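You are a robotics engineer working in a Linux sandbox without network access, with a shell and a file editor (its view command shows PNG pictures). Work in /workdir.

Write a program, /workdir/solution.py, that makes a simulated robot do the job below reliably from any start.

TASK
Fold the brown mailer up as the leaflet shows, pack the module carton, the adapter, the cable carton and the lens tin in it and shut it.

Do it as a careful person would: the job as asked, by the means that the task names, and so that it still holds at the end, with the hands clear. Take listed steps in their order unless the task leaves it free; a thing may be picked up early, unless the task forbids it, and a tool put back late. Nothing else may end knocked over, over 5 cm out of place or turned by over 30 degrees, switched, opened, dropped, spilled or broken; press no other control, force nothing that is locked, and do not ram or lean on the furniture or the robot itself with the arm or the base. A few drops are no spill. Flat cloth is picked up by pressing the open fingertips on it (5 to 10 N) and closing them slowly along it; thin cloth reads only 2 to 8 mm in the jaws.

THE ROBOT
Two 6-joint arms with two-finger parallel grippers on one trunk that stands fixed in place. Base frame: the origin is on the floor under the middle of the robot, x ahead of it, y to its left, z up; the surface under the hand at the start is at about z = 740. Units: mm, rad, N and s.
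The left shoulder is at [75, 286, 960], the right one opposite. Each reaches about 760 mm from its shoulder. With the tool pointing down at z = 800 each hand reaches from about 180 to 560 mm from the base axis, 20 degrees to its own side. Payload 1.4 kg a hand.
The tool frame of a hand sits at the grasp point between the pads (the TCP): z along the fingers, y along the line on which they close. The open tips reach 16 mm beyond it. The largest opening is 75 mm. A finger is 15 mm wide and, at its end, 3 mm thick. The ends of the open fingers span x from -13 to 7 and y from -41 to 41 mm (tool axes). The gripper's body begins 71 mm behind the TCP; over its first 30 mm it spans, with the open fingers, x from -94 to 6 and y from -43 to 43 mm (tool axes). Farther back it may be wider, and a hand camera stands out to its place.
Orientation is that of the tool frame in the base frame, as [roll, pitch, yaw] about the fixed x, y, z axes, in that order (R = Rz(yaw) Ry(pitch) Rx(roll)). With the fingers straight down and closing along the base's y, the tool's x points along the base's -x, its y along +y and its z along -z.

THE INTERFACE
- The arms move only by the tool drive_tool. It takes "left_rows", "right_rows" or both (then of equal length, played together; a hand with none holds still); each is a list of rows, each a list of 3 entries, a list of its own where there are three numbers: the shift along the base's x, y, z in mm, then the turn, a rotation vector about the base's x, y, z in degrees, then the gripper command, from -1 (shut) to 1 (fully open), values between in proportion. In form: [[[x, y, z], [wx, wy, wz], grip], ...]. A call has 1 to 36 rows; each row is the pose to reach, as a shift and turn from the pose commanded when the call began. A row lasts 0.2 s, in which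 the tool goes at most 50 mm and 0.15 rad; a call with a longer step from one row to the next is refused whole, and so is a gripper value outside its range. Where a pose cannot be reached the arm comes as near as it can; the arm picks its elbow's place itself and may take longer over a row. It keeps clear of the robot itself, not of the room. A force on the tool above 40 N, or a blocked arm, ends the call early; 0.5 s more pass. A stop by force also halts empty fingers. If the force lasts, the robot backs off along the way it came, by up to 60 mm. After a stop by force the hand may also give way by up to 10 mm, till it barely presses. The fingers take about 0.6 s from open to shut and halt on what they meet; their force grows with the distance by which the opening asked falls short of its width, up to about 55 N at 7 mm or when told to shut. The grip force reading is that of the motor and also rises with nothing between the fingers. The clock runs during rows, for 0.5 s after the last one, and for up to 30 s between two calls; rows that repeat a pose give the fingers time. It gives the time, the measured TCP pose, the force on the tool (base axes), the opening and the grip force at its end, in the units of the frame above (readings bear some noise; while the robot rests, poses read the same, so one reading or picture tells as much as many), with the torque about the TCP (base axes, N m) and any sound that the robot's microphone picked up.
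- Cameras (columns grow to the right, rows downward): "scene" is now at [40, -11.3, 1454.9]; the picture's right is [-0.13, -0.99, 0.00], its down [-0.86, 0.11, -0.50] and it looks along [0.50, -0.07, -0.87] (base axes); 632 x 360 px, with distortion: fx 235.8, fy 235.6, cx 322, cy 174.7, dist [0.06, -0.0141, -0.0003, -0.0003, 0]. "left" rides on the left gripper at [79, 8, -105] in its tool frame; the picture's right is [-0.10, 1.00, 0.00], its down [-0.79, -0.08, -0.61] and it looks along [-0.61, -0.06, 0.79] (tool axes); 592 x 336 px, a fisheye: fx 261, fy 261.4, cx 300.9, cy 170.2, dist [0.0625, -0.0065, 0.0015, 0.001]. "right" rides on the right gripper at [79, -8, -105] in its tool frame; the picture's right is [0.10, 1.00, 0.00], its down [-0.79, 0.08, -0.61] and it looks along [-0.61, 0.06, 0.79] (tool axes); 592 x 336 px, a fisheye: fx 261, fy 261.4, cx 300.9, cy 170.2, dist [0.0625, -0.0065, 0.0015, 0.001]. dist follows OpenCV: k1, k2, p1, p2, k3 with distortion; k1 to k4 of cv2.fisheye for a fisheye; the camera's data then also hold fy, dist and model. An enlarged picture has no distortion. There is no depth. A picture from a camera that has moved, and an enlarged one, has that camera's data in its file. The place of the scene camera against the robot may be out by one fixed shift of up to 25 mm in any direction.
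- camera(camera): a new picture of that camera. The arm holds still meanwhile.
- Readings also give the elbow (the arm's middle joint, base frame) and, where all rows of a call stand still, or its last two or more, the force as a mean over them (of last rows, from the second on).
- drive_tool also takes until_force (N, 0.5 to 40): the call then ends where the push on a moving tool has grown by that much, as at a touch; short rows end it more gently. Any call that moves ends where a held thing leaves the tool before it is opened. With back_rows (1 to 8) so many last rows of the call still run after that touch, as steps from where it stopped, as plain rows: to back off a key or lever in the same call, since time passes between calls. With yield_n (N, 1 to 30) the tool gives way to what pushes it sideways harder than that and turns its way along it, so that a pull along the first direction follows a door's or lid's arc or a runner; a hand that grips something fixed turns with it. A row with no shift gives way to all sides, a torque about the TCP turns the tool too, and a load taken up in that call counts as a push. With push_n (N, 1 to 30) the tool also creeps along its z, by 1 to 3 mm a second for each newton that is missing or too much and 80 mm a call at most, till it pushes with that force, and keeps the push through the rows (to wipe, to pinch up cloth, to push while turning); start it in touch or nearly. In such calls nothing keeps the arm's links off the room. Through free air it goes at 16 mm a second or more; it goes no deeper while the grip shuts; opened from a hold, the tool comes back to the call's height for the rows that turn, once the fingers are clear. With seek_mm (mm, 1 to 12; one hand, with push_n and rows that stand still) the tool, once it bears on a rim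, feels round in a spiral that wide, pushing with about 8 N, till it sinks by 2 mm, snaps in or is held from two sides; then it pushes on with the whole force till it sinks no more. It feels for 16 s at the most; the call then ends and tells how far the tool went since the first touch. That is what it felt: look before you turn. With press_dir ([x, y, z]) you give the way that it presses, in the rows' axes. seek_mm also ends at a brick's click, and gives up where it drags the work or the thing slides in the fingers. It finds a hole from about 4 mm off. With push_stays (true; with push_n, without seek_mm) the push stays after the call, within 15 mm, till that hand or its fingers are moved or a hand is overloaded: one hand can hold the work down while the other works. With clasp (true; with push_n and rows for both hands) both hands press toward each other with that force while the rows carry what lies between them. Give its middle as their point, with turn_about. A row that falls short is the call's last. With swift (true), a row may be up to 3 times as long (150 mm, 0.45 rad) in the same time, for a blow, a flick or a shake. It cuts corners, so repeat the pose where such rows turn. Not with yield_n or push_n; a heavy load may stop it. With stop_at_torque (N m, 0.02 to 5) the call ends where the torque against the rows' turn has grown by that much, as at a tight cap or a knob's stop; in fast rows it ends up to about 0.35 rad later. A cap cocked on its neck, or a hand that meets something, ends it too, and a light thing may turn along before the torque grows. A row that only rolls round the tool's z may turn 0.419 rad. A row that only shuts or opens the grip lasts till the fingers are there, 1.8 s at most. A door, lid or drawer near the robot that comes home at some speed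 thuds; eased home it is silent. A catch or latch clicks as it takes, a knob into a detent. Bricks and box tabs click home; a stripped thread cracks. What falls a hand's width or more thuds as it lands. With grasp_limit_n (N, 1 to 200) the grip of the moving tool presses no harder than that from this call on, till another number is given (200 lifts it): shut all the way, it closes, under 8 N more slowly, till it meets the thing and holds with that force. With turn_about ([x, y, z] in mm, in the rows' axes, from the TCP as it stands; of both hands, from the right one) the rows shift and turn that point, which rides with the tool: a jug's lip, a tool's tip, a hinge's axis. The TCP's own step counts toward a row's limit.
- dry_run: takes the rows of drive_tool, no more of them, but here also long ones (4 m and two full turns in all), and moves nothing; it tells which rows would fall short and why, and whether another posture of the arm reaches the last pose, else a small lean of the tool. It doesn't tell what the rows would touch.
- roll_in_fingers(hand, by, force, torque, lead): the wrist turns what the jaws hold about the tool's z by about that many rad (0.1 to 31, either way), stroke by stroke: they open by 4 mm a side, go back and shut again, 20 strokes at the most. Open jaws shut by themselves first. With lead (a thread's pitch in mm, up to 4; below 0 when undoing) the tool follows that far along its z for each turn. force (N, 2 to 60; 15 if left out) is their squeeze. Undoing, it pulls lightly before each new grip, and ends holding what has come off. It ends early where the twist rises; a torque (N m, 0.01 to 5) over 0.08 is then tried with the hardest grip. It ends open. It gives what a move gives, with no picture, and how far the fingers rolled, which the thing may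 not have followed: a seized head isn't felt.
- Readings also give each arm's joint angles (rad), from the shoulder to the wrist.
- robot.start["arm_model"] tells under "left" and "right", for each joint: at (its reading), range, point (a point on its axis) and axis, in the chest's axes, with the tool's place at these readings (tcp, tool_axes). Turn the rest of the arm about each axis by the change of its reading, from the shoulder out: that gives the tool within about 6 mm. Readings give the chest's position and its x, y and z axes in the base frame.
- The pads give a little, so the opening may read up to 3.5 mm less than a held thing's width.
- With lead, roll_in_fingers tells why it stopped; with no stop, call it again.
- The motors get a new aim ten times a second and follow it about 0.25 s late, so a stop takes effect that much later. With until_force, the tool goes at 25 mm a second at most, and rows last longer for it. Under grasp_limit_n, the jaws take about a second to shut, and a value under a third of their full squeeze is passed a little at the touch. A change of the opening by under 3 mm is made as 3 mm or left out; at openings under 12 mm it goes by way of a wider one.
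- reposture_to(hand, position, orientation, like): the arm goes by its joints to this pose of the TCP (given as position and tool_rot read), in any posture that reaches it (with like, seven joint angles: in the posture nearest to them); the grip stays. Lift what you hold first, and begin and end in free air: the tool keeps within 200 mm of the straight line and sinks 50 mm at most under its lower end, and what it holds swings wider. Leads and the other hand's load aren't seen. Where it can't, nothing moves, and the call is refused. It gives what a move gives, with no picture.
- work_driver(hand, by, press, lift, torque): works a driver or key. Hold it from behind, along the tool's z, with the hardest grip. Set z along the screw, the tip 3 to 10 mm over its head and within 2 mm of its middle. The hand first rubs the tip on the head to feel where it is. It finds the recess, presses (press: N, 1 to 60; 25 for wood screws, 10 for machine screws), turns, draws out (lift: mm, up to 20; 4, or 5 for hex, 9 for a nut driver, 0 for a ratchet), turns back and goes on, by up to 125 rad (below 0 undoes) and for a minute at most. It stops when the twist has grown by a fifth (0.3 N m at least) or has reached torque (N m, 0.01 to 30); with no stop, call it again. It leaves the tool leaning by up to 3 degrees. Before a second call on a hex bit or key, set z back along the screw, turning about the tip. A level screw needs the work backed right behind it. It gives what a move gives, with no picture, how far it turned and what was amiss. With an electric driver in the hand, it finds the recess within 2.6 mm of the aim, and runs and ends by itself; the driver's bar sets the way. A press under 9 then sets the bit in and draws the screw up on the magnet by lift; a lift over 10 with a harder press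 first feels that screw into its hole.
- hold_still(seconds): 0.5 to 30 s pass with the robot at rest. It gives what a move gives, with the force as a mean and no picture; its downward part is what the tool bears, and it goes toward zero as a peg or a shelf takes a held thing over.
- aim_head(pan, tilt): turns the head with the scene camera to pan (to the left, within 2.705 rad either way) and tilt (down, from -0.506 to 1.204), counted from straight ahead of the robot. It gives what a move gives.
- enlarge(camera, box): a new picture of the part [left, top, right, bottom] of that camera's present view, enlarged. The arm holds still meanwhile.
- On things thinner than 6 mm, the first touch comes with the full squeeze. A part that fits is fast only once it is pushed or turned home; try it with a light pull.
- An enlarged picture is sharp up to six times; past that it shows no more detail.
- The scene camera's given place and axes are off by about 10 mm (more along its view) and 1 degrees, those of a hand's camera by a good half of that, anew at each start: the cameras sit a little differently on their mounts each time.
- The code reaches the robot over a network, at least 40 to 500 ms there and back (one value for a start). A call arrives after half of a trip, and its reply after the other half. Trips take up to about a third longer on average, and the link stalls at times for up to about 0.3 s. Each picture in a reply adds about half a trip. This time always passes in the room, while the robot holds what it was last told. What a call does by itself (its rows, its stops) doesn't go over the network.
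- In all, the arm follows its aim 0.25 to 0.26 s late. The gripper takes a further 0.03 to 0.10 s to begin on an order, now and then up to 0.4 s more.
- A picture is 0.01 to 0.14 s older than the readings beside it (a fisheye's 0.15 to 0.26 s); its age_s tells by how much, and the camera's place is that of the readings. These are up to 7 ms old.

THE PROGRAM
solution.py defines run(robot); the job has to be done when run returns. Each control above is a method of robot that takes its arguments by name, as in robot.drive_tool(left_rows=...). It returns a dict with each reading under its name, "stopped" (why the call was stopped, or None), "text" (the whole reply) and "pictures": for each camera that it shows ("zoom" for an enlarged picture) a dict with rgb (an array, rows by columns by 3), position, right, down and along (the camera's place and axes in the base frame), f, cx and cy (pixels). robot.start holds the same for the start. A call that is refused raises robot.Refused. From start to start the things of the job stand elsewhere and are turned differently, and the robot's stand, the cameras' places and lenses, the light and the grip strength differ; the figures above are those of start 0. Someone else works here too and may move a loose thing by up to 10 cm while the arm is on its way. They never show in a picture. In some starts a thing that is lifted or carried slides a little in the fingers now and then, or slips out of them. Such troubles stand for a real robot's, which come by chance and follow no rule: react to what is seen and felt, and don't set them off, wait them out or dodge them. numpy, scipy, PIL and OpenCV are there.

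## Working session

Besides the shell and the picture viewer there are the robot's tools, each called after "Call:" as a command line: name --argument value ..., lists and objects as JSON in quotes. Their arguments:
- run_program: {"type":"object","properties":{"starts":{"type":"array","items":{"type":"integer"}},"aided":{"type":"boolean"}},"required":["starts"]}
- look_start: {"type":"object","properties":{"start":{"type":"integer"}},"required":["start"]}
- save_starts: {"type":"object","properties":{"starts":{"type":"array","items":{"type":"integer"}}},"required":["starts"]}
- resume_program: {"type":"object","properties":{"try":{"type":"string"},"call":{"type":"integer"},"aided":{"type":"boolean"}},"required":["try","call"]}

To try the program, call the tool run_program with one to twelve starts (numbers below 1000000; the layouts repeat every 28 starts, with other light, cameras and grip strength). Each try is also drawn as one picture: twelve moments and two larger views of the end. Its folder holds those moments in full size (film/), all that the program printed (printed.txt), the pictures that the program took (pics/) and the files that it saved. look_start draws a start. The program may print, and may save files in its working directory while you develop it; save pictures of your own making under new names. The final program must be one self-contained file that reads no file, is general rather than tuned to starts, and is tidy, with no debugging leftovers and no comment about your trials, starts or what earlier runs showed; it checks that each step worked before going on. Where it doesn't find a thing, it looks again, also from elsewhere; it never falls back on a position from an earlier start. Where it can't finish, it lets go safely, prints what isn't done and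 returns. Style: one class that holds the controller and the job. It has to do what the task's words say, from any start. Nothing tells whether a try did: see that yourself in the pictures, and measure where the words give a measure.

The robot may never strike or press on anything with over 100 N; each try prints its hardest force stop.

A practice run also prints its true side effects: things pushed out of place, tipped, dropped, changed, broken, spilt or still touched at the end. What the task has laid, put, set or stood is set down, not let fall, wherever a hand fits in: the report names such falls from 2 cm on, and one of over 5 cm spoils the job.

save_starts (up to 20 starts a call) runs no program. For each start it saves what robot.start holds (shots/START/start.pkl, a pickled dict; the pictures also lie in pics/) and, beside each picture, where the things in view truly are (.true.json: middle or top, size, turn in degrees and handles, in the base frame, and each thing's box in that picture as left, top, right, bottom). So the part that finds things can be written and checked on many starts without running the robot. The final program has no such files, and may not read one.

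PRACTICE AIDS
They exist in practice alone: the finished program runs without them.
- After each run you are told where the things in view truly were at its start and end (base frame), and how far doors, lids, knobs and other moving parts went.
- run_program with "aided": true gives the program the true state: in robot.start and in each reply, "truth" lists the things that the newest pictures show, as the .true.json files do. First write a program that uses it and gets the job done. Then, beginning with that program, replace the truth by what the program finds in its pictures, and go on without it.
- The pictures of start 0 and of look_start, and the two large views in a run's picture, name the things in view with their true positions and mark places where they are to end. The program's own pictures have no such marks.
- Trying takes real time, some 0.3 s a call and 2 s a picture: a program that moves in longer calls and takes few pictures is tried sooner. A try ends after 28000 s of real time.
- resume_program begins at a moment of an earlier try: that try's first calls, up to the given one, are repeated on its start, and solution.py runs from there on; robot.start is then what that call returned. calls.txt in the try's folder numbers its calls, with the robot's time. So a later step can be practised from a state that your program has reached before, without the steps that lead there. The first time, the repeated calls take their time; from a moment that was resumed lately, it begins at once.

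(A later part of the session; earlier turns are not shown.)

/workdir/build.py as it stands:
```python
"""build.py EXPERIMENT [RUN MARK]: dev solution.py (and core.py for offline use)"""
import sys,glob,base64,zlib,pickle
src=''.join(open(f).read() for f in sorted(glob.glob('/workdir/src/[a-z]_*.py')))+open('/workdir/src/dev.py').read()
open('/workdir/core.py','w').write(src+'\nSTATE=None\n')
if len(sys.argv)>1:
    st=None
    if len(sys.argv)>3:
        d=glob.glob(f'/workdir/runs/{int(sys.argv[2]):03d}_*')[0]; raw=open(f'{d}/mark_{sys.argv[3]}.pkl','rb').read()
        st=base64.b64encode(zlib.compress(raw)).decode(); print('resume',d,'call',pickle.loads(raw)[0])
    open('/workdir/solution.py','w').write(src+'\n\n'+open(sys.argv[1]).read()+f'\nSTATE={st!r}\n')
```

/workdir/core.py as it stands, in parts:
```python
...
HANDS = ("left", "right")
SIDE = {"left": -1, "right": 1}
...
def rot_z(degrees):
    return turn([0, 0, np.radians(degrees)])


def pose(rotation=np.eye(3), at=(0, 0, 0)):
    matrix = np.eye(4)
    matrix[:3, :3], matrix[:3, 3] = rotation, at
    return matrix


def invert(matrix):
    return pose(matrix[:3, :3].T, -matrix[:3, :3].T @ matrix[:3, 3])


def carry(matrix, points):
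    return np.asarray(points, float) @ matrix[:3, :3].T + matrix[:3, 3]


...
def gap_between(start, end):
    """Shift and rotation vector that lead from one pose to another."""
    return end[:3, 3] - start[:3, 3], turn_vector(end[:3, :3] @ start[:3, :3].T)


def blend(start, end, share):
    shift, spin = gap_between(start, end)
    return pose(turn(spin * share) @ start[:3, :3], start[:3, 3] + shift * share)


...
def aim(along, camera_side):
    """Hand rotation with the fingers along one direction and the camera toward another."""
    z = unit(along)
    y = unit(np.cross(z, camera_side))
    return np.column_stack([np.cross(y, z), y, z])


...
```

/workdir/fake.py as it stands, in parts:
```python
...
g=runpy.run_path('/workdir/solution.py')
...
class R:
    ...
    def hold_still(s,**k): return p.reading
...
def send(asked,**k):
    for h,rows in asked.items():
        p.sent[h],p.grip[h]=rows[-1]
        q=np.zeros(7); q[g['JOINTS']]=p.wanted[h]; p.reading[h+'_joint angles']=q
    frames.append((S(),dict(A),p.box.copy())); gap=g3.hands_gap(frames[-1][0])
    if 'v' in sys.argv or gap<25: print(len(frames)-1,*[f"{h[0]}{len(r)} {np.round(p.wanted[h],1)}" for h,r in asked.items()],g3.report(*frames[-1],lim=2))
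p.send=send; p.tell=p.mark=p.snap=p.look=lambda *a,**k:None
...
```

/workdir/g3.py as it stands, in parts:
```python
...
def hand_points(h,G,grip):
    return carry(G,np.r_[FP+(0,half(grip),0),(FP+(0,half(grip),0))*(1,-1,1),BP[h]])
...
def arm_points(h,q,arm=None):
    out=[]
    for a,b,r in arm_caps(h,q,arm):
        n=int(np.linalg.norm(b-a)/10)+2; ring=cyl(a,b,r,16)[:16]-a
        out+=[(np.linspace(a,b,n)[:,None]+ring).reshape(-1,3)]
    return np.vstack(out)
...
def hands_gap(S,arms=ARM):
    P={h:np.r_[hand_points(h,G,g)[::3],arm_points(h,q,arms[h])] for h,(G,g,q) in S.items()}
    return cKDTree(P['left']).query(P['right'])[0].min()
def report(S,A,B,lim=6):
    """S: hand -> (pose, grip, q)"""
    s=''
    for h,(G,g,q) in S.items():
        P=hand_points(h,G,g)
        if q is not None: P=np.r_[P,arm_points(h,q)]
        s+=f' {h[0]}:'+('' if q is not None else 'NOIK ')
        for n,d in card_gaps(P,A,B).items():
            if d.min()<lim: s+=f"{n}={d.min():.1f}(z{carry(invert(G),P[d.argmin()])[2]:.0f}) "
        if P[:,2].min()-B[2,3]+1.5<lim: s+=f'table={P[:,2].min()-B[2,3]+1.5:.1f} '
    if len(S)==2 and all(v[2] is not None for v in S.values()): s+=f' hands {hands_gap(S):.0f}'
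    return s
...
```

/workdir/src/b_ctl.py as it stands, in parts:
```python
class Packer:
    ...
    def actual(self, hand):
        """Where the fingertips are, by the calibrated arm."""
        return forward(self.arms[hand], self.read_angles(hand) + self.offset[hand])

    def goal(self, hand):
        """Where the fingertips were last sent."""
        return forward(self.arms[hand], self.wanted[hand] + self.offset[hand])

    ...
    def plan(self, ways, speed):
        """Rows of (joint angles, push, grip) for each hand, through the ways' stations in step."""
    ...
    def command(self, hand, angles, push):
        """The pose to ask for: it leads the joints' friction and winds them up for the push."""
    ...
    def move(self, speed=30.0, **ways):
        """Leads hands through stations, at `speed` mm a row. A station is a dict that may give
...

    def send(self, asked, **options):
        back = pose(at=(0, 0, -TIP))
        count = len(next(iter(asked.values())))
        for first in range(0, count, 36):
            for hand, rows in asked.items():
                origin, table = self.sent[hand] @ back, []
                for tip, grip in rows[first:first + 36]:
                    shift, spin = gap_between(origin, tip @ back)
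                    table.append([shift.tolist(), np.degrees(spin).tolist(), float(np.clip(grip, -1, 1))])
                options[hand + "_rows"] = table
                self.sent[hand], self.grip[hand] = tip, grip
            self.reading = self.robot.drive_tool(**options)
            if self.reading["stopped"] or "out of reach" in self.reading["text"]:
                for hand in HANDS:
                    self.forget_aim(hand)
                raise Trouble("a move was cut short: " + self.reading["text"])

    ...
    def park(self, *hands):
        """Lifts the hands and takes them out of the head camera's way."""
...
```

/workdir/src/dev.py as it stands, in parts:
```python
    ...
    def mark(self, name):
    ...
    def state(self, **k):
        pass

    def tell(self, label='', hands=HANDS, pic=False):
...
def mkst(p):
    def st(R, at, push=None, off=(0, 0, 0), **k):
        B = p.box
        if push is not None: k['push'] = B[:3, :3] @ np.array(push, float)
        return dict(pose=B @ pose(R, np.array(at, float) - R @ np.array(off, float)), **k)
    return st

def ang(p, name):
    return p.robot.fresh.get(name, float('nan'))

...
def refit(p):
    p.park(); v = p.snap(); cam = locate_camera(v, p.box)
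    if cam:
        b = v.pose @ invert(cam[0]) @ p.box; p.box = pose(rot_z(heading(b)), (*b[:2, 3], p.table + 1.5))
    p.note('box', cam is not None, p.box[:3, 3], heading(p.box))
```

```bash
cd /workdir && python3 - <<'E'
s=open('fake.py').read()
s=s.replace("gap=g3.hands_gap(frames[-1][0])\n","cmd={h:(p.sent[h],p.grip[h],g['inverse'](p.arms[h],p.sent[h],p.wanted[h],0)) for h in g3.HANDS}; gap=g3.hands_gap(cmd); bg=min(g3.body_gap(h,*v) for h,v in cmd.items())\n")
s=s.replace("or gap<25:","or gap<20 or bg<15:").replace("lim=2))","lim=2),f'cmd {gap:.0f} body {bg:.0f}')")
open('fake.py','w').write(s)
s=open('g3.py').read()
s=s.replace("def report(","""def body_gap(h,G,g,q):
    P=np.r_[hand_points(h,G,g)[::3],arm_points(h,q)]; P=P[np.linalg.norm(P-(60,-300*SIDE[h],960),axis=1)>120]
    d=np.abs(P-(0,0,890))-(135,380,25); return np.linalg.norm(np.maximum(d,0),axis=1).min()+min(d.max(1).min(),0)
def report(""")
open('g3.py','w').write(s)
E
cat > x.py <<'E'
def experiment(p):
    st=mkst(p)
    R={h:aim((-SIDE[h]*0.15,0,-1),(0,-1,0)) for h in HANDS}
    p.move(**{h:[st(R[h],(SIDE[h]*185,72,50),grip=-1),st(R[h],(SIDE[h]*185,72,8))] for h in HANDS})
    p.move(speed=5,**{h:[st(R[h],(SIDE[h]*185,70,-2))] for h in HANDS})
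    p.box=pose(rot_z(-90),(424,-12,p.box[2,3]))
    p.move(speed=5,**{h:[st(R[h],(SIDE[h]*185,55,-2)),st(R[h],(SIDE[h]*185,66,10))] for h in HANDS})
    refit(p); p.mark('edge')
    RL=aim((0.6,0,-1),(0,-1,0.)); RL=aim((0.6,0,-1),(-1,0,0.))
    RR=aim((-0.45,0.55,-1),(1,0,0))
    u=60
    p.move(left=[st(RL,(-50,30,50),grip=-1),st(RL,(-50,30,14))],right=[st(RR,(u,-135,40),grip=-1),st(RR,(u,-135,-18))])
    p.move(speed=5,left=[st(RL,(-50,30,4)),st(RL,(-50,30,4),push=(0,0,-12))]); p.tell('hold',['left']); p.mark('hold')
    def at(t):
        c,s=np.cos(np.radians(t)),np.sin(np.radians(t))
        a=np.array([u,-56.5-57.3*c-1.5*s,57.3*s-1.5*c])+14*RR[:,2]+(0,-4,-2)
        b=np.array([u-6,-56.5-44*c-4*s,44*s-4*c])
        k=np.clip((t-40)/25,0,1); return st(RR,a*(1-k)+b*k)
    now=0
    p.move(speed=6,right=[at(-3)])
    for t in (10,20,35,50,70,90,110,130):
        p.state(F=t); p.move(speed=6,right=[at(a) for a in np.linspace(now,t,6)[1:]]); p.tell(f'to {t}',['right'])
        now=max(-5,t-60); p.move(speed=8,right=[at(a) for a in np.linspace(t,now,6)[1:]]); p.tell(f'   back',[])
    p.robot.hold_still(seconds=5); p.tell('later',[])
    p.move(left=[dict(push=(0,0,0))]); p.park(); p.tell('end',[],True); p.mark('end')
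E
python3 build.py x.py 6 cal && python3 fake.py v pic:7,17,21 | head -40
```

```text
resume /workdir/runs/006_start4 call 30Traceback (most recent call last):
  File "/workdir/fake.py", line 23, in <module>
    try: g['experiment'](p); print('ok',len(frames))
         ~~~~~~~~~~~~~~~^^^
  File "/workdir/solution.py", line 618, in experiment
    p.move(**{h:[st(R[h],(SIDE[h]*185,72,50),grip=-1),st(R[h],(SIDE[h]*185,72,8))] for h in HANDS})
    ~~~~~~^^^^^^^^^^^^^^^^^^^^^^^^^^^^^^^^^^^^^^^^^^^^^^^^^^^^^^^^^^^^^^^^^^^^^^^^^^^^^^^^^^^^^^^^^
  File "/workdir/solution.py", line 365, in move
    rows = self.plan(ways, speed)
  File "/workdir/solution.py", line 346, in plan
    raise Trouble(f"the {hand} hand cannot reach {np.round(end[:3, 3])}")
<run_path>.Trouble: the left hand cannot reach [569. 162. 791.]

During handling of the above exception, another exception occurred:

Traceback (most recent call last):
  File "/workdir/fake.py", line 26, in <module>
    if a.startswith('pic:'): g3.show([frames[int(i)] for i in a[4:].split(',')])
                                      ~~~~~~^^^^^^^^
IndexError: list index out of range
```

View /workdir/tmp/a.png

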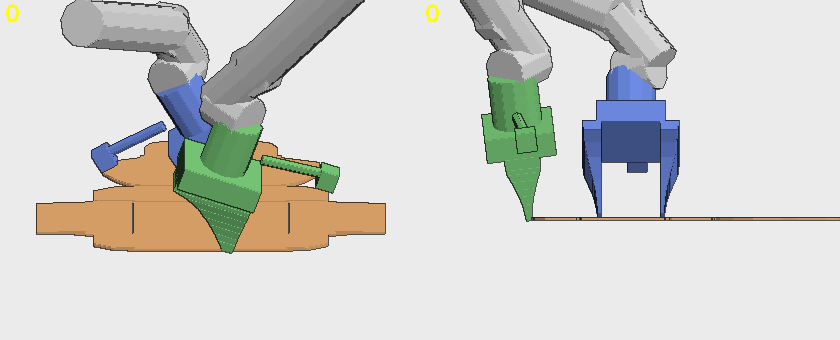

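```bash
cd /workdir && sed -i 's/aim((-SIDE\[h\]\*0.15,0,-1),(0,-1,0))/aim((0,0.25,-1),(0,-1,0))/' x.py && python3 build.py x.py 6 cal && python3 fake.py v pic:7,17,21 2>&1| tail -32
```

```text
resume /workdir/runs/006_start4 call 30
0 l17 [0.3 1.2 0.9 0.9 1.6 0.2] r17 [0.2 0.9 1.3 0.7 1.6 0.2]  l: r: hands 284 cmd 279 body 65
1 l3 [0.3 1.2 0.9 0.9 1.6 0.2] r3 [0.2 1.  1.3 0.7 1.6 0.2]  l:table=-1.9  r:table=-1.9  hands 284 cmd 279 body 65
2 l22 [0.3 0.8 1.5 0.6 1.7 0.3] r22 [0.2 0.8 1.6 0.6 1.6 0.2]  l: r: hands 284 cmd 283 body 91
3 l12 [-0.4 -0.1  1.9  1.4  1.6 -0.4] r12 [-0.4 -0.1  1.9  1.3  1.6 -0.5]  l: r: hands 527 cmd 526 body 108
4 l18 [ 0.5  0.8  1.6  0.5  1.1 -1. ] r18 [ 1.   0.5  2.7 -0.6  1.7 -0.8]  l: r:table=-19.9  hands 142 cmd 146 body 15
5 l7 [ 0.5  0.8  1.6  0.5  1.1 -1. ]  l:floor=-0.6(z0)  r:table=-19.9  hands 140 cmd 127 body 15
6 r5 [ 0.9  0.5  2.6 -0.5  1.7 -0.9]  l:floor=-0.6(z0)  r:F=0.1(z-19) table=-19.8  hands 117 cmd 100 body 37
7 r5 [ 0.9  0.5  2.6 -0.5  1.7 -0.9]  l:floor=-0.6(z0)  r:F=-0.4(z-16) table=-6.8  hands 114 cmd 103 body 45
8 r5 [ 0.9  0.5  2.6 -0.5  1.7 -0.9]  l:floor=-0.6(z0)  r:table=-21.8  hands 117 cmd 98 body 36
9 r5 [ 0.9  0.4  2.6 -0.4  1.7 -0.9]  l:floor=-0.6(z0)  r:F=-0.3(z-17)  hands 111 cmd 103 body 52
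10 r5 [ 0.9  0.5  2.6 -0.5  1.7 -0.9]  l:floor=-0.6(z0)  r:table=-21.8  hands 117 cmd 100 body 34
11 r10 [ 0.9  0.4  2.6 -0.3  1.7 -0.9]  l:floor=-0.6(z0)  r:F=-0.3(z-16)  hands 105 cmd 100 body 65
12 r6 [ 0.9  0.5  2.6 -0.5  1.7 -0.9]  l:floor=-0.6(z0)  r:table=-21.8  hands 117 cmd 100 body 34
13 r11 [ 0.9  0.3  2.5 -0.3  1.7 -0.9]  l:floor=-0.6(z0)  r:F=-1.5(z-12)  hands 95 cmd 91 body 79
14 r10 [ 0.9  0.5  2.6 -0.5  1.7 -0.9]  l:floor=-0.6(z0)  r:table=-21.8  hands 117 cmd 100 body 34
15 r15 [ 0.8  0.3  2.5 -0.2  1.6 -0.9]  l:floor=-0.6(z0)  r:F=-0.8(z-0)  hands 82 cmd 81 body 81
16 r10 [ 0.9  0.5  2.6 -0.5  1.7 -0.9]  l:floor=-0.6(z0)  r:table=-6.8  hands 114 cmd 105 body 40
17 r15 [ 0.8  0.3  2.4 -0.2  1.6 -1. ]  l:floor=-0.6(z0)  r:F=-1.2(z0)  hands 69 cmd 73 body 81
18 r10 [ 0.9  0.4  2.6 -0.4  1.7 -0.9]  l:floor=-0.6(z0)  r: hands 107 cmd 104 body 55
19 r15 [ 0.7  0.4  2.4 -0.2  1.6 -1. ]  l:floor=-0.6(z0)  r:F=-1.1(z0)  hands 55 cmd 63 body 81
20 r10 [ 0.9  0.3  2.5 -0.3  1.7 -0.9]  l:floor=-0.6(z0)  r: hands 95 cmd 96 body 74
21 r15 [ 0.7  0.4  2.3 -0.2  1.6 -1. ]  l:floor=-0.6(z0)  r:F=-0.6(z0)  hands 42 cmd 49 body 81
22 r10 [ 0.8  0.3  2.5 -0.2  1.6 -0.9]  l:floor=-0.6(z0)  r: hands 82 cmd 84 body 81
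23 l1 [ 0.5  0.8  1.6  0.5  1.1 -1. ]  l:floor=-0.6(z0)  r: hands 82 cmd 86 body 86
24 l17 [-0.4 -0.1  1.9  1.4  1.6 -0.4] r17 [-0.4 -0.1  1.9  1.3  1.6 -0.5]  l: r: hands 527 cmd 529 body 109
ok 25
```

Call:
resume_program --try "runs/006_start4" --call 30 --aided true

```text
start 4: the program ran to its end; ended at 116 s after 26 calls; force stops 0; side effects: sample box is still touched; picture: runs/016_start4/film.png
truly, at the start (base frame, mm): brown mailer middle [469.0, -13.0, 741.0], turned -95.0 degrees; module carton middle [560.0, 412.0, 752.0], turned -91.0 degrees; brown mailer inside top [473.0, -14.0, 743.0], turned -95.0 degrees; adapter middle [460.0, 298.0, 749.0], turned -128.0 degrees; cable carton middle [516.0, -383.0, 748.0], turned 75.0 degrees; lens tin middle [606.0, -279.0, 750.0], turned -121.0 degrees; brown mailer left front ear middle [395.0, 113.0, 741.0], turned to -0.0 degrees (shut 90.0, open 0.0); brown mailer left inner wall middle [486.0, 177.0, 741.0], turned to 0.0 degrees (shut 90.0, open 0.0); brown mailer left wall top middle [483.0, 146.0, 741.0], turned to 0.0 degrees (shut 90.0, open 0.0); brown mailer left outer wall middle [480.0, 114.0, 741.0], turned to -0.0 degrees (shut 90.0, open 0.0); brown mailer front wall middle [384.0, -6.0, 741.0], turned to 0.0 degrees (shut 90.0, open 0.0); brown mailer left back ear middle [563.0, 98.0, 741.0], turned to 0.0 degrees (shut 90.0, open 0.0); brown mailer back wall middle [554.0, -21.0, 741.0], turned to -0.0 degrees (shut 90.0, open 0.0); brown mailer right front ear middle [374.0, -125.0, 741.0], turned to -0.0 degrees (shut 90.0, open 0.0); brown mailer left lid wing middle [648.0, 79.0, 741.0], turned to 0.0 degrees (shut 90.0, open 0.0); brown mailer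 right inner wall middle [451.0, -204.0, 741.0], turned to 0.0 degrees (shut 90.0, open 0.0)
truly, at the end (base frame, mm): brown mailer middle [415.0, -14.0, 742.0], turned -90.0 degrees; module carton middle [560.0, 412.0, 752.0], turned -91.0 degrees; brown mailer inside top [419.0, -14.0, 744.0], turned -90.0 degrees; adapter middle [460.0, 298.0, 749.0], turned -128.0 degrees; cable carton middle [516.0, -383.0, 748.0], turned 75.0 degrees; lens tin middle [606.0, -279.0, 750.0], turned -121.0 degrees; brown mailer left outer wall middle [414.0, 113.0, 742.0], turned to 0.6 degrees (shut 90.0, open 0.0); brown mailer right front ear middle [332.0, -134.0, 742.0], turned to 1.4 degrees (shut 90.0, open 0.0); brown mailer front wall middle [330.0, -15.0, 742.0], turned to -2.7 degrees (shut 90.0, open 0.0); brown mailer left back ear middle [499.0, 106.0, 742.0], turned to 0.1 degrees (shut 90.0, open 0.0); brown mailer back wall middle [501.0, -14.0, 741.0], turned to 0.6 degrees (shut 90.0, open 0.0); brown mailer left wall top middle [414.0, 146.0, 743.0], turned to -0.1 degrees (shut 90.0, open 0.0); brown mailer right outer wall middle [416.0, -142.0, 742.0], turned to 0.7 degrees (shut 90.0, open 0.0); brown mailer left front ear middle [330.0, 105.0, 742.0], turned to 0.9 degrees (shut 90.0, open 0.0); brown mailer left inner wall middle [414.0, 178.0, 743.0], turned to 0.1 degrees (shut 90.0, open 0.0); brown mailer right wall top middle [416.0, -174.0, 743.0], turned to -0.1 degrees (shut 90.0, open 0.0)
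truly, parts that move: brown mailer left front ear turns from 90 (shut) to 0 (open) degrees: -0 at the start, -0 to 1 on the way, 0.9 at the end; brown mailer left inner wall turns from 90 (shut) to 0 (open) degrees: 0 at the start, 0 to 0.1 on the way, 0.1 at the end; brown mailer left wall top turns from 90 (shut) to 0 (open) degrees: 0 at the start, -0.1 to 0 on the way, -0.1 at the end; brown mailer left outer wall turns from 90 (shut) to 0 (open) degrees: -0 at the start, -0 to 0.7 on the way, 0.6 at the end; brown mailer front wall turns from 90 (shut) to 0 (open) degrees: 0 at the start, -22.9 to 3.7 on the way, -2.7 at the end; brown mailer left back ear turns from 90 (shut) to 0 (open) degrees: 0 at the start, 0 to 0.1 on the way, 0.1 at the end; brown mailer back wall turns from 90 (shut) to 0 (open) degrees: -0 at the start, -0 to 4.8 on the way, 0.6 at the end; brown mailer right front ear turns from 90 (shut) to 0 (open) degrees: -0 at the start, -0 to 2.6 on the way, 1.4 at the end
 edge call 35 clock 57.9
[37] hold:  box[416.0,-14.0,741.0] -90 t0 | l at[-52.8,27.7,2.8] err[-2.8,-2.3,-1.2] F[0,-2,14]
MARK hold call 37 clock 64.7
[39] to 10: F=2 box[416.0,-14.0,741.0] -90 t0 | r at[55.3,-113.6,-8.0] err[0.4,-2.6,-3.0] F[-1,-2,-5]
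[40]    back:  box[416.0,-14.0,741.0] -90 t0
[41] to 20: F=4 box[416.0,-14.0,741.0] -90 t0 | r at[55.7,-115.2,1.2] err[0.8,-6.6,-3.6] F[-1,-2,-7]
[42]    back:  box[416.0,-14.0,741.0] -90 t0
[43] to 35: F=1 box[416.0,-14.0,741.0] -90 t0 | r at[52.0,-103.2,17.9] err[-2.9,-1.1,-0.3] F[-1,-1,-2]
[44]    back: B=5 F=-23 lO=1 rO=1 rfe=2 box[414.0,-14.0,746.0] -90 t5
[45] to 50: B=1 F=-3 lO=1 lfe=1 rO=1 rfe=1 box[415.0,-14.0,742.0] -90 t1 | r at[53.5,-88.9,30.7] err[-1.1,1.6,0.5] F[0,0,-1]
[46]    back: B=5 F=-22 lO=1 lfe=1 rO=1 rfe=3 box[414.0,-14.0,746.0] -90 t5
[47] to 70: B=1 F=-4 lO=1 lfe=1 rO=1 rfe=1 box[415.0,-14.0,742.0] -90 t1 | r at[52.7,-75.4,41.6] err[-1.4,-0.1,1.6] F[3,-3,0]
[48]    back: B=2 F=-8 lO=1 lfe=1 rO=1 rfe=2 box[415.0,-14.0,743.0] -90 t2
[49] to 90: B=1 F=-3 lO=1 lfe=1 rO=1 rfe=1 box[415.0,-14.0,742.0] -90 t1 | r at[53.3,-62.4,43.4] err[-0.7,-1.9,-0.6] F[3,-4,1]
[50]    back: B=1 F=-3 lO=1 lfe=1 rO=1 rfe=1 box[415.0,-14.0,742.0] -90 t1
[51] to 110: F=-3 lO=1 lfe=1 rO=1 rfe=1 box[415.0,-14.0,742.0] -90 t1 | r at[52.9,-46.8,41.9] err[-1.1,-1.6,-0.8] F[1,-2,0]
[52]    back: F=-3 lO=1 lfe=1 rO=1 rfe=1 box[415.0,-14.0,742.0] -90 t1
[53] to 130: F=-3 lO=1 lfe=1 rO=1 rfe=1 box[415.0,-14.0,742.0] -90 t1 | r at[51.8,-30.1,37.6] err[-2.2,1.2,1.3] F[0,-2,1]
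[54]    back: F=-3 lfe=1 rO=1 rfe=1 box[415.0,-14.0,742.0] -90 t1
[55] later: F=-3 lfe=1 rO=1 rfe=1 box[415.0,-14.0,742.0] -90 t1
Traceback (most recent call last):
  File "solution.py", line 585, in run
    experiment(p)
    ~~~~~~~~~~^^^
  File "solution.py", line 639, in experiment
    p.move(left=[dict(push=(0,0,0))]); p.park(); p.tell('end',[],True); p.mark('end')
    ~~~~~~^^^^^^^^^^^^^^^^^^^^^^^^^^^
  File "solution.py", line 369, in move
    self.send(asked)
    ~~~~~~~~~^^^^^^^
  File "solution.py", line 382, in send
    self.reading = self.robot.drive_tool(**options)
                   ~~~~~~~~~~~~~~~~~~~~~^^^^^^^^^^^
  File "solution.py", line 564, in call
    r = f(**k)
Refused: row 1 steps farther than a row can; nothing moved

real time 65 cpu 1
```

```bash
cd /workdir && python3 - <<'E'
s=open('src/b_ctl.py').read()
old=s[s.index("        rows = self.plan(ways, speed)\n"):s.index("    def send(")]
new='''        rows = self.plan(ways, speed)
        asked, last = {h: [] for h in ways}, dict(self.sent)
        for step in zip(*rows.values()):
            ends = {h: self.command(h, angles, push) for h, (angles, push, _) in zip(ways, step)}
            gaps = [gap_between(last[h], ends[h]) for h in ways]
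            count = 1 + int(max(max(np.linalg.norm(a) / 46, np.linalg.norm(b) / 0.14) for a, b in gaps))
            for hand, (_, _, grip) in zip(ways, step):
                asked[hand] += [(blend(last[hand], ends[hand], (k + 1) / count), grip) for k in range(count)]
            last = ends
        self.send(asked)

'''
open('src/b_ctl.py','w').write(s.replace(old,new))
E
cat > x.py <<'E'
def experiment(p):
    st=mkst(p)
    RL=aim((0.8,0,-1),(-1,0,0))
    p.move(left=[st(RL,(-5,45,50),grip=-1),st(RL,(-5,45,14))])
    p.move(speed=5,left=[st(RL,(-5,45,5)),st(RL,(-5,45,5),push=(0,0,-16))]); p.tell('hold',['left']); p.mark('hold')
    def trial(name,R,u,N):
        off=(0,38*np.sign(-R[1,1]),0)
        try:
            p.move(right=[dict(pose=pose(at=(0,0,25))@p.goal('right'),push=(0,0,0)),st(R,(u,-124,25),off=off,grip=1)])
            p.move(speed=4,right=[st(R,(u,-124,8),off=off),st(R,(u,-124,-2),push=(0,0,-1),off=off)])
            out=[]
            def rec():
                a=carry(invert(p.box)@p.actual('right'),off); out.append(f"({a[1]:.1f},{a[2]:.1f}):{ang(p,'F'):.1f}")
            rec()
            p.move(speed=3,right=[st(R,(u,-114,-2),off=off),st(R,(u,-114,-2),push=(0,N,-2),off=off)]); rec()
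            for w in (0,2,4,6,9,12,16,22,30):
                p.move(speed=2,right=[st(R,(u,-57-np.sqrt(57**2-w*w),w),push=(0,N,0),off=off)]); rec()
                if ang(p,'F')<1.5 and w>8: break
            print(name,' '.join(out)); top=ang(p,'F')
            p.move(speed=8,right=[dict(push=(0,0,0)),st(R,(u,-130,25),off=off)]); p.tell(name,[])
            return top>8
        except Trouble as e: print(name,str(e)[:100],str(e)[-400:])
    for N in (2.5,4,6):
        if trial(f'pad N{N}',aim((0,0.14,-1),(1,0,0)),35,N): break
    p.mark('end')
E
python3 build.py x.py 6 cal && python3 fake.py v pic:4 2>&1| tail -12
```

```text
resume /workdir/runs/006_start4 call 30
19 r4 [ 0.8  0.8  1.6  0.8  1.7 -0.7]  l:floor=-0.2(z0)  r: hands 45 cmd 33 body 47
20 r2 [ 0.8  0.8  1.5  0.8  1.7 -0.8]  l:floor=-0.2(z0)  r: hands 39 cmd 23 body 47
21 r8 [ 0.8  0.8  1.6  0.7  1.7 -0.8]  l:floor=-0.2(z0)  r:table=-0.9  hands 39 cmd 17 body 47
22 r9 [ 0.8  0.9  1.5  0.7  1.7 -0.8]  l:floor=-0.2(z0)  r:F=0.3(z-1) table=-0.9  hands 29 cmd 1 body 47
23 r4 [ 0.8  0.9  1.5  0.7  1.7 -0.8]  l:floor=-0.2(z0)  r:F=0.2(z0) table=1.1  hands 29 cmd 5 body 47
24 r2 [ 0.8  0.9  1.5  0.7  1.7 -0.8]  l:floor=-0.2(z0)  r:F=0.5(z-0)  hands 29 cmd 6 body 47
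25 r2 [ 0.8  0.8  1.5  0.7  1.7 -0.8]  l:floor=-0.2(z0)  r: hands 29 cmd 7 body 47
26 r2 [ 0.8  0.8  1.5  0.7  1.7 -0.8]  l:floor=-0.2(z0)  r: hands 29 cmd 8 body 47
27 r2 [ 0.8  0.8  1.5  0.7  1.7 -0.8]  l:floor=-0.2(z0)  r: hands 29 cmd 9 body 47
pad N6 (-124.0,-2.0):0.0 (-114.0,-2.0):0.0 (-114.0,-0.0):0.0 (-114.0,2.0):0.0 (-113.9,4.0):0.0 (-113.7,6.0):0.0 (-113.3,9.0):0.0
28 r5 [ 0.8  0.8  1.6  0.8  1.7 -0.7]  l:floor=-0.2(z0)  r: hands 45 cmd 33 body 47
ok 29
```

```bash
cd /workdir && sed -i 's/(-5,45,/(-22,45,/g' x.py && python3 build.py x.py 6 cal && python3 fake.py 2>&1| tail -4
```

```text
resume /workdir/runs/006_start4 call 30
26 r2 [ 0.8  0.8  1.5  0.7  1.7 -0.8]  l:floor=-0.2(z0)  r: hands 29 cmd 16 body 51
27 r2 [ 0.8  0.8  1.5  0.7  1.7 -0.8]  l:floor=-0.2(z0)  r: hands 29 cmd 19 body 51
pad N6 (-124.0,-2.0):0.0 (-114.0,-2.0):0.0 (-114.0,-0.0):0.0 (-114.0,2.0):0.0 (-113.9,4.0):0.0 (-113.7,6.0):0.0 (-113.3,9.0):0.0
ok 29
```

Call:
resume_program --try "runs/006_start4" --call 30 --aided true

```text
start 4: the program ran to its end; ended at 85 s after 24 calls; force stops 0; side effects: sample box is still touched; sample box front is still touched; picture: runs/017_start4/film.png
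truly, at the start (base frame, mm): brown mailer middle [469.0, -13.0, 741.0], turned -95.0 degrees; module carton middle [560.0, 412.0, 752.0], turned -91.0 degrees; brown mailer inside top [473.0, -14.0, 743.0], turned -95.0 degrees; adapter middle [460.0, 298.0, 749.0], turned -128.0 degrees; cable carton middle [516.0, -383.0, 748.0], turned 75.0 degrees; lens tin middle [606.0, -279.0, 750.0], turned -121.0 degrees; brown mailer left front ear middle [395.0, 113.0, 741.0], turned to -0.0 degrees (shut 90.0, open 0.0); brown mailer left inner wall middle [486.0, 177.0, 741.0], turned to 0.0 degrees (shut 90.0, open 0.0); brown mailer left wall top middle [483.0, 146.0, 741.0], turned to 0.0 degrees (shut 90.0, open 0.0); brown mailer left outer wall middle [480.0, 114.0, 741.0], turned to -0.0 degrees (shut 90.0, open 0.0); brown mailer front wall middle [384.0, -6.0, 741.0], turned to 0.0 degrees (shut 90.0, open 0.0); brown mailer left back ear middle [563.0, 98.0, 741.0], turned to 0.0 degrees (shut 90.0, open 0.0); brown mailer back wall middle [554.0, -21.0, 741.0], turned to -0.0 degrees (shut 90.0, open 0.0); brown mailer right front ear middle [374.0, -125.0, 741.0], turned to -0.0 degrees (shut 90.0, open 0.0); brown mailer left lid wing middle [648.0, 79.0, 741.0], turned to 0.0 degrees (shut 90.0, open 0.0); brown mailer right inner wall middle [451.0, -204.0, 741.0], turned to 0.0 degrees (shut 90.0, open 0.0)
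truly, at the end (base frame, mm): brown mailer middle [469.0, -14.0, 747.0], turned -95.0 degrees; module carton middle [560.0, 412.0, 752.0], turned -91.0 degrees; brown mailer inside top [473.0, -14.0, 748.0], turned -95.0 degrees; adapter middle [460.0, 298.0, 749.0], turned -128.0 degrees; cable carton middle [516.0, -383.0, 748.0], turned 75.0 degrees; lens tin middle [606.0, -279.0, 750.0], turned -121.0 degrees; brown mailer front wall middle [385.0, -6.0, 759.0], turned to 8.4 degrees (shut 90.0, open 0.0); brown mailer back wall middle [554.0, -21.0, 741.0], turned to 5.4 degrees (shut 90.0, open 0.0); brown mailer right front ear middle [376.0, -126.0, 759.0], turned to -0.0 degrees (shut 90.0, open 0.0); brown mailer left back ear middle [563.0, 98.0, 741.0], turned to 0.1 degrees (shut 90.0, open 0.0); brown mailer left outer wall middle [480.0, 113.0, 747.0], turned to 0.8 degrees (shut 90.0, open 0.0); brown mailer right outer wall middle [458.0, -141.0, 747.0], turned to 0.6 degrees (shut 90.0, open 0.0); brown mailer lid middle [638.0, -28.0, 742.0], turned to -0.0 degrees (shut 90.0, open 0.0); brown mailer left wall top middle [483.0, 146.0, 748.0], turned to -0.0 degrees (shut 90.0, open 0.0); brown mailer left lid wing middle [648.0, 79.0, 742.0], turned to 0.0 degrees (shut 90.0, open 0.0); brown mailer right wall top middle [455.0, -173.0, 747.0], turned to -0.0 degrees (shut 90.0, open 0.0)
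truly, parts that move: brown mailer left front ear turns from 90 (shut) to 0 (open) degrees: -0 at the start, -0 to -0 on the way, 0 at the end; brown mailer left inner wall turns from 90 (shut) to 0 (open) degrees: 0 at the start, 0 to 0 on the way, -0 at the end; brown mailer left wall top turns from 90 (shut) to 0 (open) degrees: 0 at the start, 0 to 0 on the way, -0 at the end; brown mailer left outer wall turns from 90 (shut) to 0 (open) degrees: -0 at the start, -0 to 0.8 on the way, 0.8 at the end; brown mailer front wall turns from 90 (shut) to 0 (open) degrees: 0 at the start, 0 to 8.4 on the way, 8.4 at the end; brown mailer left back ear turns from 90 (shut) to 0 (open) degrees: 0 at the start, 0 to 0.1 on the way, 0.1 at the end; brown mailer back wall turns from 90 (shut) to 0 (open) degrees: -0 at the start, -0 to 5.4 on the way, 5.4 at the end; brown mailer right front ear turns from 90 (shut) to 0 (open) degrees: -0 at the start, -0 to -0 on the way, -0 at the end
[32] hold:  box[469.0,-13.0,741.0] -95 t0 | l at[-23.3,42.0,3.7] err[-1.3,-3.0,-1.3] F[1,3,17]
MARK hold call 32 clock 51.5
pad N2.5 (-126.7,-0.3):-0.0 (-122.6,0.1):-0.0 (-112.3,1.2):0.0 (-111.9,1.9):0.7 (-112.1,2.6):1.5 (-111.7,4.4):2.9 (-99.3,11.8):1.1
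[41] pad N2.5: F=1 box[469.0,-13.0,741.0] -95 t0
pad N4 a move was cut short: clock: 84.1
left_position: [514.8, 20.8, 753.8]
left_tool_rot: [-3.07, 0.639,  1.468, 0.794, 1.674, -0.789]
right_elbow: [216.0, -151.9, 1138.0]
right hand out of reach, approached as far as the arm can: row 2 (row 2: the arm would meet the other arm; short by 3.0 mm and 0.0 rad)
right joints allow a turn about the tool's z of: [0.0, -1.222]
chest position: [-0.3, 0.0, 960.3]
chest axes: [[1.0, 0.0, 0.0004], [0.0, 1.0, 0.0], [-0.0004, 0.0, 1.0]]
head pan, tilt: [-0.002, 1.0]
pad N6 a move was cut short: clock: 85.0
left_position: [514.8, 20.8, 754.0]
left_tool_rot: [-3.07, 0.639,  .461, 0.808, 1.674, -0.789]
right_elbow: [214.9, -153.1, 1139.1]
right hand out of reach, approached as far as the arm can: row 1 (row 1: the arm would meet the other arm; short by 24.0 mm and 0.0 rad)
right joints allow a turn about the tool's z of: [0.0, -1.222]
chest position: [-0.3, 0.0, 960.3]
chest axes: [[1.0, 0.0, 0.0004], [0.0, 1.0, 0.0], [-0.0004, 0.0, 1.0]]
head pan, tilt: [-0.002, 1.0]
MARK end call 54 clock 85.0
real time 35 cpu 1
```

```bash
cd /workdir && cat > x.py <<'E'
def experiment(p):
    st=mkst(p)
    RL=aim((0.9,0.1,-1),(0,-1,0))
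    p.move(left=[st(RL,(45,0,50),grip=-1),st(RL,(45,0,14))])
    p.move(speed=5,left=[st(RL,(45,0,4)),st(RL,(45,0,4),push=(0,0,-16))]); p.tell('hold',['left']); p.mark('hold')
    Rf=lambda a:aim((-np.tan(np.radians(a)),0,-1),(0,-1,0))
    off=(0,38*np.sign(Rf(0)[0,1]),0)
    R=Rf(15)
    p.move(right=[st(R,(228,0,30),off=off,grip=1),st(R,(228,0,10),off=off)])
    p.move(speed=4,right=[st(R,(228,0,-1),push=(0,0,-1),off=off)])
    p.move(speed=3,right=[st(R,(218,0,-1),off=off),st(R,(218,0,-1),push=(-4,0,-2),off=off)]); p.tell('at edge',['right'])
    def arc(t,r=119,N=4,a=None):
        c,s=np.cos(np.radians(t)),np.sin(np.radians(t))
        return st(Rf(np.interp(t,(0,10,45),(15,15,50)) if a is None else a),(98.2+r*c,0,r*s),push=(-N*c,0,-N*s),off=off)
    now=0
    for t,r,N in [(5,119,4),(10,119,4),(20,117,4),(30,115,4),(45,110,3),(60,100,2),(75,95,0)]:
        p.state(rO=t); p.move(speed=4,right=[arc(a,r,N) for a in np.linspace(now,t,4)[1:]]); now=t; p.tell(f'to {t}',['right'])
    p.mark('up')
    for t in (60,45,30,15,75,100,85,70,55,40):
        p.state(rO=t); p.move(speed=8,right=[arc(a,95,0,50) for a in np.linspace(now,t,4)[1:]]); now=t; p.tell(f'to {t}',['right'])
    p.robot.hold_still(seconds=5); p.tell('later',[])
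    p.mark('end')
E
python3 build.py x.py 6 cal && python3 fake.py v pic:4,11,17 2>&1| tail -24
```

```text
resume /workdir/runs/006_start4 call 30
0 l20 [0.5 1.1 1.1 0.5 1.  0.6]  l: r: hands 377 cmd 379 body 60
1 l9 [0.5 1.2 1.1 0.5 1.  0.6]  l:floor=0.2(z0)  r: hands 382 cmd 429 body 49
2 r13 [0.1 0.9 1.5 0.8 1.3 0.1]  l:floor=0.2(z0)  r: hands 107 cmd 157 body 49
3 r4 [0.1 0.9 1.5 0.8 1.3 0.1]  l:floor=0.2(z0)  r:table=-0.3  hands 105 cmd 156 body 49
4 r7 [0.1 0.9 1.5 0.8 1.3 0.2]  l:floor=0.2(z0)  r:rI=-0.0(z0) table=-0.3  hands 95 cmd 128 body 49
5 r5 [0.1 0.9 1.5 0.8 1.3 0.2]  l:floor=0.2(z0)  r:rI=-0.8(z0)  hands 96 cmd 131 body 49
6 r3 [0.1 0.8 1.4 0.8 1.3 0.2]  l:floor=0.2(z0)  r:rI=-0.8(z-0)  hands 98 cmd 133 body 49
7 r9 [0.1 0.8 1.5 0.8 1.1 0.1]  l:floor=0.2(z0)  r:rI=-1.5(z-0)  hands 112 cmd 148 body 49
8 r9 [0.  0.8 1.5 0.8 1.  0.1]  l:floor=0.2(z0)  r:rI=-1.5(z0)  hands 111 cmd 160 body 49
9 r10 [-0.   0.8  1.5  0.8  0.7  0.1]  l:floor=0.2(z0)  r:rI=-1.5(z0)  hands 112 cmd 172 body 49
10 r10 [0.1 0.7 1.5 0.8 0.7 0.2]  l:floor=0.2(z0)  r:rI=-1.5(z0)  hands 92 cmd 154 body 49
11 r10 [0.1 0.7 1.5 0.7 0.7 0.2]  l:floor=0.2(z0)  r:rI=-1.5(z0)  hands 76 cmd 132 body 49
12 r6 [0.1 0.7 1.5 0.7 0.7 0.2]  l:floor=0.2(z0)  r:rI=-1.5(z0)  hands 88 cmd 155 body 49
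13 r6 [0.  0.8 1.5 0.8 0.7 0.1]  l:floor=0.2(z0)  r:rI=-1.5(z-0)  hands 99 cmd 162 body 49
14 r6 [-0.   0.8  1.5  0.7  0.7  0. ]  l:floor=0.2(z0)  r:rI=-1.5(z0)  hands 109 cmd 165 body 49
15 r6 [-0.   0.9  1.5  0.7  0.7  0. ]  l:floor=0.2(z0)  r:rI=-1.5(z-0)  hands 117 cmd 163 body 49
16 r15 [0.1 0.7 1.5 0.7 0.7 0.2]  l:floor=0.2(z0)  r:rI=-1.5(z0)  hands 76 cmd 132 body 49
17 r6 [0.2 0.7 1.5 0.6 0.7 0.4]  l:floor=0.2(z0)  r:rI=-1.5(z0)  hands 47 cmd 91 body 49
18 r6 [0.1 0.7 1.5 0.7 0.7 0.3]  l:floor=0.2(z0)  r:rI=-1.5(z0)  hands 66 cmd 120 body 49
19 r6 [0.1 0.7 1.5 0.7 0.7 0.2]  l:floor=0.2(z0)  r:rI=-1.5(z0)  hands 80 cmd 141 body 49
20 r6 [0.  0.8 1.5 0.7 0.7 0.1]  l:floor=0.2(z0)  r:rI=-1.5(z0)  hands 91 cmd 159 body 49
21 r6 [-0.   0.8  1.5  0.8  0.7  0.1]  l:floor=0.2(z0)  r:rI=-1.5(z-23)  hands 102 cmd 164 body 49
ok 22
```

View /workdir/tmp/a.png

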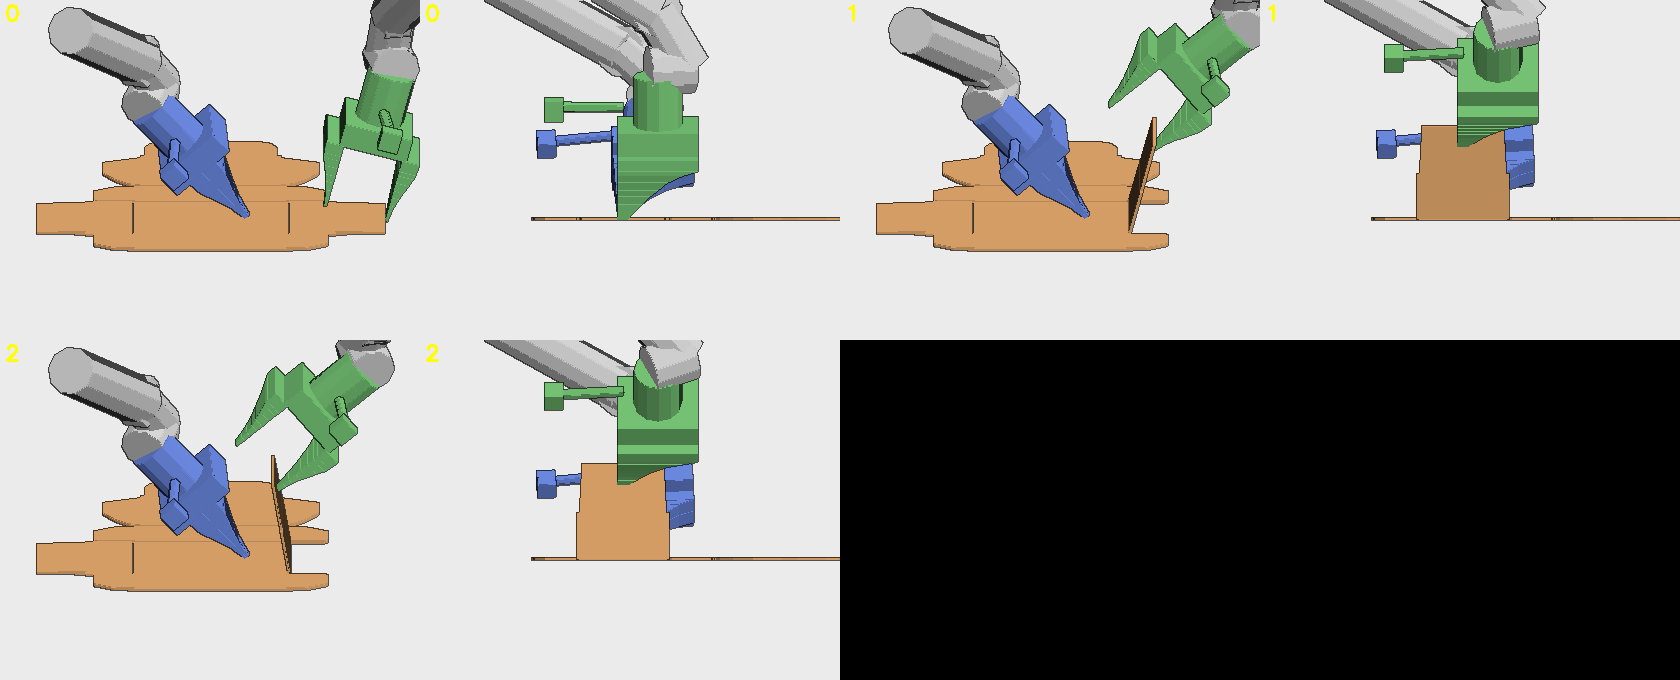

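Call:
resume_program --try "runs/006_start4" --call 30 --aided true

```text
start 4: the program ran to its end; ended at 102 s after 23 calls; force stops 0; side effects: sample box is still touched; picture: runs/018_start4/film.png
truly, at the start (base frame, mm): brown mailer middle [469.0, -13.0, 741.0], turned -95.0 degrees; module carton middle [560.0, 412.0, 752.0], turned -91.0 degrees; brown mailer inside top [473.0, -14.0, 743.0], turned -95.0 degrees; adapter middle [460.0, 298.0, 749.0], turned -128.0 degrees; cable carton middle [516.0, -383.0, 748.0], turned 75.0 degrees; lens tin middle [606.0, -279.0, 750.0], turned -121.0 degrees; brown mailer left front ear middle [395.0, 113.0, 741.0], turned to -0.0 degrees (shut 90.0, open 0.0); brown mailer left inner wall middle [486.0, 177.0, 741.0], turned to 0.0 degrees (shut 90.0, open 0.0); brown mailer left wall top middle [483.0, 146.0, 741.0], turned to 0.0 degrees (shut 90.0, open 0.0); brown mailer left outer wall middle [480.0, 114.0, 741.0], turned to -0.0 degrees (shut 90.0, open 0.0); brown mailer front wall middle [384.0, -6.0, 741.0], turned to 0.0 degrees (shut 90.0, open 0.0); brown mailer left back ear middle [563.0, 98.0, 741.0], turned to 0.0 degrees (shut 90.0, open 0.0); brown mailer back wall middle [554.0, -21.0, 741.0], turned to -0.0 degrees (shut 90.0, open 0.0); brown mailer right front ear middle [374.0, -125.0, 741.0], turned to -0.0 degrees (shut 90.0, open 0.0); brown mailer left lid wing middle [648.0, 79.0, 741.0], turned to 0.0 degrees (shut 90.0, open 0.0); brown mailer right inner wall middle [451.0, -204.0, 741.0], turned to 0.0 degrees (shut 90.0, open 0.0)
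truly, at the end (base frame, mm): brown mailer middle [469.0, -13.0, 741.0], turned -95.0 degrees; module carton middle [560.0, 412.0, 752.0], turned -91.0 degrees; brown mailer inside top [473.0, -14.0, 743.0], turned -95.0 degrees; adapter middle [460.0, 298.0, 749.0], turned -128.0 degrees; cable carton middle [516.0, -383.0, 748.0], turned 75.0 degrees; lens tin middle [606.0, -279.0, 750.0], turned -121.0 degrees; brown mailer front wall middle [384.0, -6.0, 742.0], turned to 0.0 degrees (shut 90.0, open 0.0); brown mailer right inner wall middle [452.0, -201.0, 759.0], turned to -1.2 degrees (shut 90.0, open 0.0); brown mailer right outer wall middle [457.0, -140.0, 742.0], turned to 1.4 degrees (shut 90.0, open 0.0); brown mailer right wall top middle [454.0, -172.0, 745.0], turned to 25.8 degrees (shut 90.0, open 0.0); brown mailer back wall middle [554.0, -21.0, 741.0], turned to 0.0 degrees (shut 90.0, open 0.0); brown mailer right front ear middle [374.0, -125.0, 742.0], turned to 0.0 degrees (shut 90.0, open 0.0); brown mailer right back ear middle [542.0, -140.0, 741.0], turned to 0.0 degrees (shut 90.0, open 0.0); brown mailer left outer wall middle [480.0, 114.0, 741.0], turned to 0.0 degrees (shut 90.0, open 0.0); brown mailer left front ear middle [395.0, 113.0, 742.0], turned to 0.0 degrees (shut 90.0, open 0.0); brown mailer left back ear middle [563.0, 98.0, 742.0], turned to 0.0 degrees (shut 90.0, open 0.0)
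truly, parts that move: brown mailer left front ear turns from 90 (shut) to 0 (open) degrees: -0 at the start, -0 to -0 on the way, 0 at the end; brown mailer left inner wall turns from 90 (shut) to 0 (open) degrees: 0 at the start, 0 to 0 on the way, 0 at the end; brown mailer left wall top turns from 90 (shut) to 0 (open) degrees: 0 at the start, 0 to 0 on the way, 0 at the end; brown mailer left outer wall turns from 90 (shut) to 0 (open) degrees: -0 at the start, -0 to -0 on the way, 0 at the end; brown mailer front wall turns from 90 (shut) to 0 (open) degrees: 0 at the start, 0 to 0 on the way, 0 at the end; brown mailer left back ear turns from 90 (shut) to 0 (open) degrees: 0 at the start, 0 to 0 on the way, 0 at the end; brown mailer back wall turns from 90 (shut) to 0 (open) degrees: -0 at the start, -0 to -0 on the way, 0 at the end; brown mailer right front ear turns from 90 (shut) to 0 (open) degrees: -0 at the start, -0 to -0 on the way, 0 at the end
[32] hold:  box[469.0,-13.0,741.0] -95 t0 | l at[43.1,-4.1,-0.1] err[-1.8,-4.1,-4.1] F[-1,-5,16]
MARK hold call 32 clock 51.6
[35] at edge:  box[469.0,-13.0,741.0] -95 t0 | r at[179.6,-0.7,8.6] err[-1.7,-0.7,-0.2] F[2,4,1]
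[36] to 5: rI=2 rO=3 rT=2 box[469.0,-13.0,741.0] -95 t0 | r at[179.2,-0.9,19.7] err[-0.9,-0.8,-0.6] F[4,-1,-1]
[37] to 10: rI=4 rO=6 rT=5 box[469.0,-13.0,741.0] -95 t0 | r at[178.0,-1.2,28.9] err[-0.7,-1.2,-1.6] F[4,0,-1]
[38] to 20: rI=8 rO=10 rT=9 box[469.0,-13.0,741.0] -95 t0 | r at[174.4,-2.4,52.4] err[0.7,-2.4,-3.7] F[3,1,0]
[39] to 30: rI=12 rO=15 rT=13 box[469.0,-13.0,741.0] -95 t0 | r at[170.3,-1.7,73.1] err[3.6,-1.7,-6.2] F[2,-7,1]
[40] to 45: rI=14 rO=17 rT=31 box[469.0,-13.0,741.0] -95 t0 | r at[156.2,-1.8,99.4] err[4.7,-1.8,-7.5] F[2,0,2]
[41] to 60: rI=14 rO=16 rT=61 box[469.0,-13.0,741.0] -95 t0 | r at[127.2,-0.7,107.3] err[3.4,-0.7,-8.5] F[2,-1,-1]
[42] to 75: rI=-1 rO=1 rT=28 box[469.0,-13.0,741.0] -95 t0 | r at[97.8,2.6,123.3] err[-0.6,2.6,2.4] F[2,8,-2]
MARK up call 42 clock 75.0
[43] to 60: rI=-1 rO=1 rT=28 box[469.0,-13.0,741.0] -95 t0 | r at[122.2,-3.4,110.1] err[0.9,-3.4,-1.3] F[-1,0,1]
[44] to 45: rI=-1 rO=1 rT=28 box[469.0,-13.0,741.0] -95 t0 | r at[141.9,-4.1,93.5] err[1.0,-4.1,-2.8] F[-1,-5,1]
[45] to 30: rI=-1 rO=1 rT=28 box[469.0,-13.0,741.0] -95 t0 | r at[157.2,-2.3,74.0] err[1.2,-2.2,-2.7] F[-1,-1,1]
[46] to 15: rI=-1 rO=1 rT=26 box[469.0,-13.0,741.0] -95 t0 | r at[166.5,-2.6,50.3] err[1.0,-2.5,-3.4] F[-1,-1,1]
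[47] to 75: rI=-1 rO=1 rT=26 box[469.0,-13.0,741.0] -95 t0 | r at[96.7,0.7,121.0] err[-1.6,0.7,0.1] F[1,2,-2]
[48] to 100: rI=-1 rO=1 rT=26 box[469.0,-13.0,741.0] -95 t0 | r at[55.9,0.3,122.1] err[-1.4,0.3,-0.5] F[1,-2,1]
[49] to 85: rI=-1 rO=1 rT=26 box[469.0,-13.0,741.0] -95 t0 | r at[82.3,-3.1,122.0] err[0.3,-3.1,-1.8] F[-1,1,-1]
[50] to 70: rI=-1 rO=1 rT=26 box[469.0,-13.0,741.0] -95 t0 | r at[106.3,-4.2,115.7] err[0.0,-4.2,-2.7] F[0,-7,0]
[51] to 55: rI=-1 rO=1 rT=26 box[469.0,-13.0,741.0] -95 t0 | r at[128.6,-3.9,105.3] err[0.3,-3.9,-1.6] F[0,0,1]
[52] to 40: rI=-1 rO=1 rT=26 box[469.0,-13.0,741.0] -95 t0 | r at[147.4,-2.9,88.7] err[0.8,-2.9,-1.4] F[-1,0,1]
[53] later: rI=-1 rO=1 rT=26 box[469.0,-13.0,741.0] -95 t0
MARK end call 53 clock 96.1
real time 46 cpu 1
```

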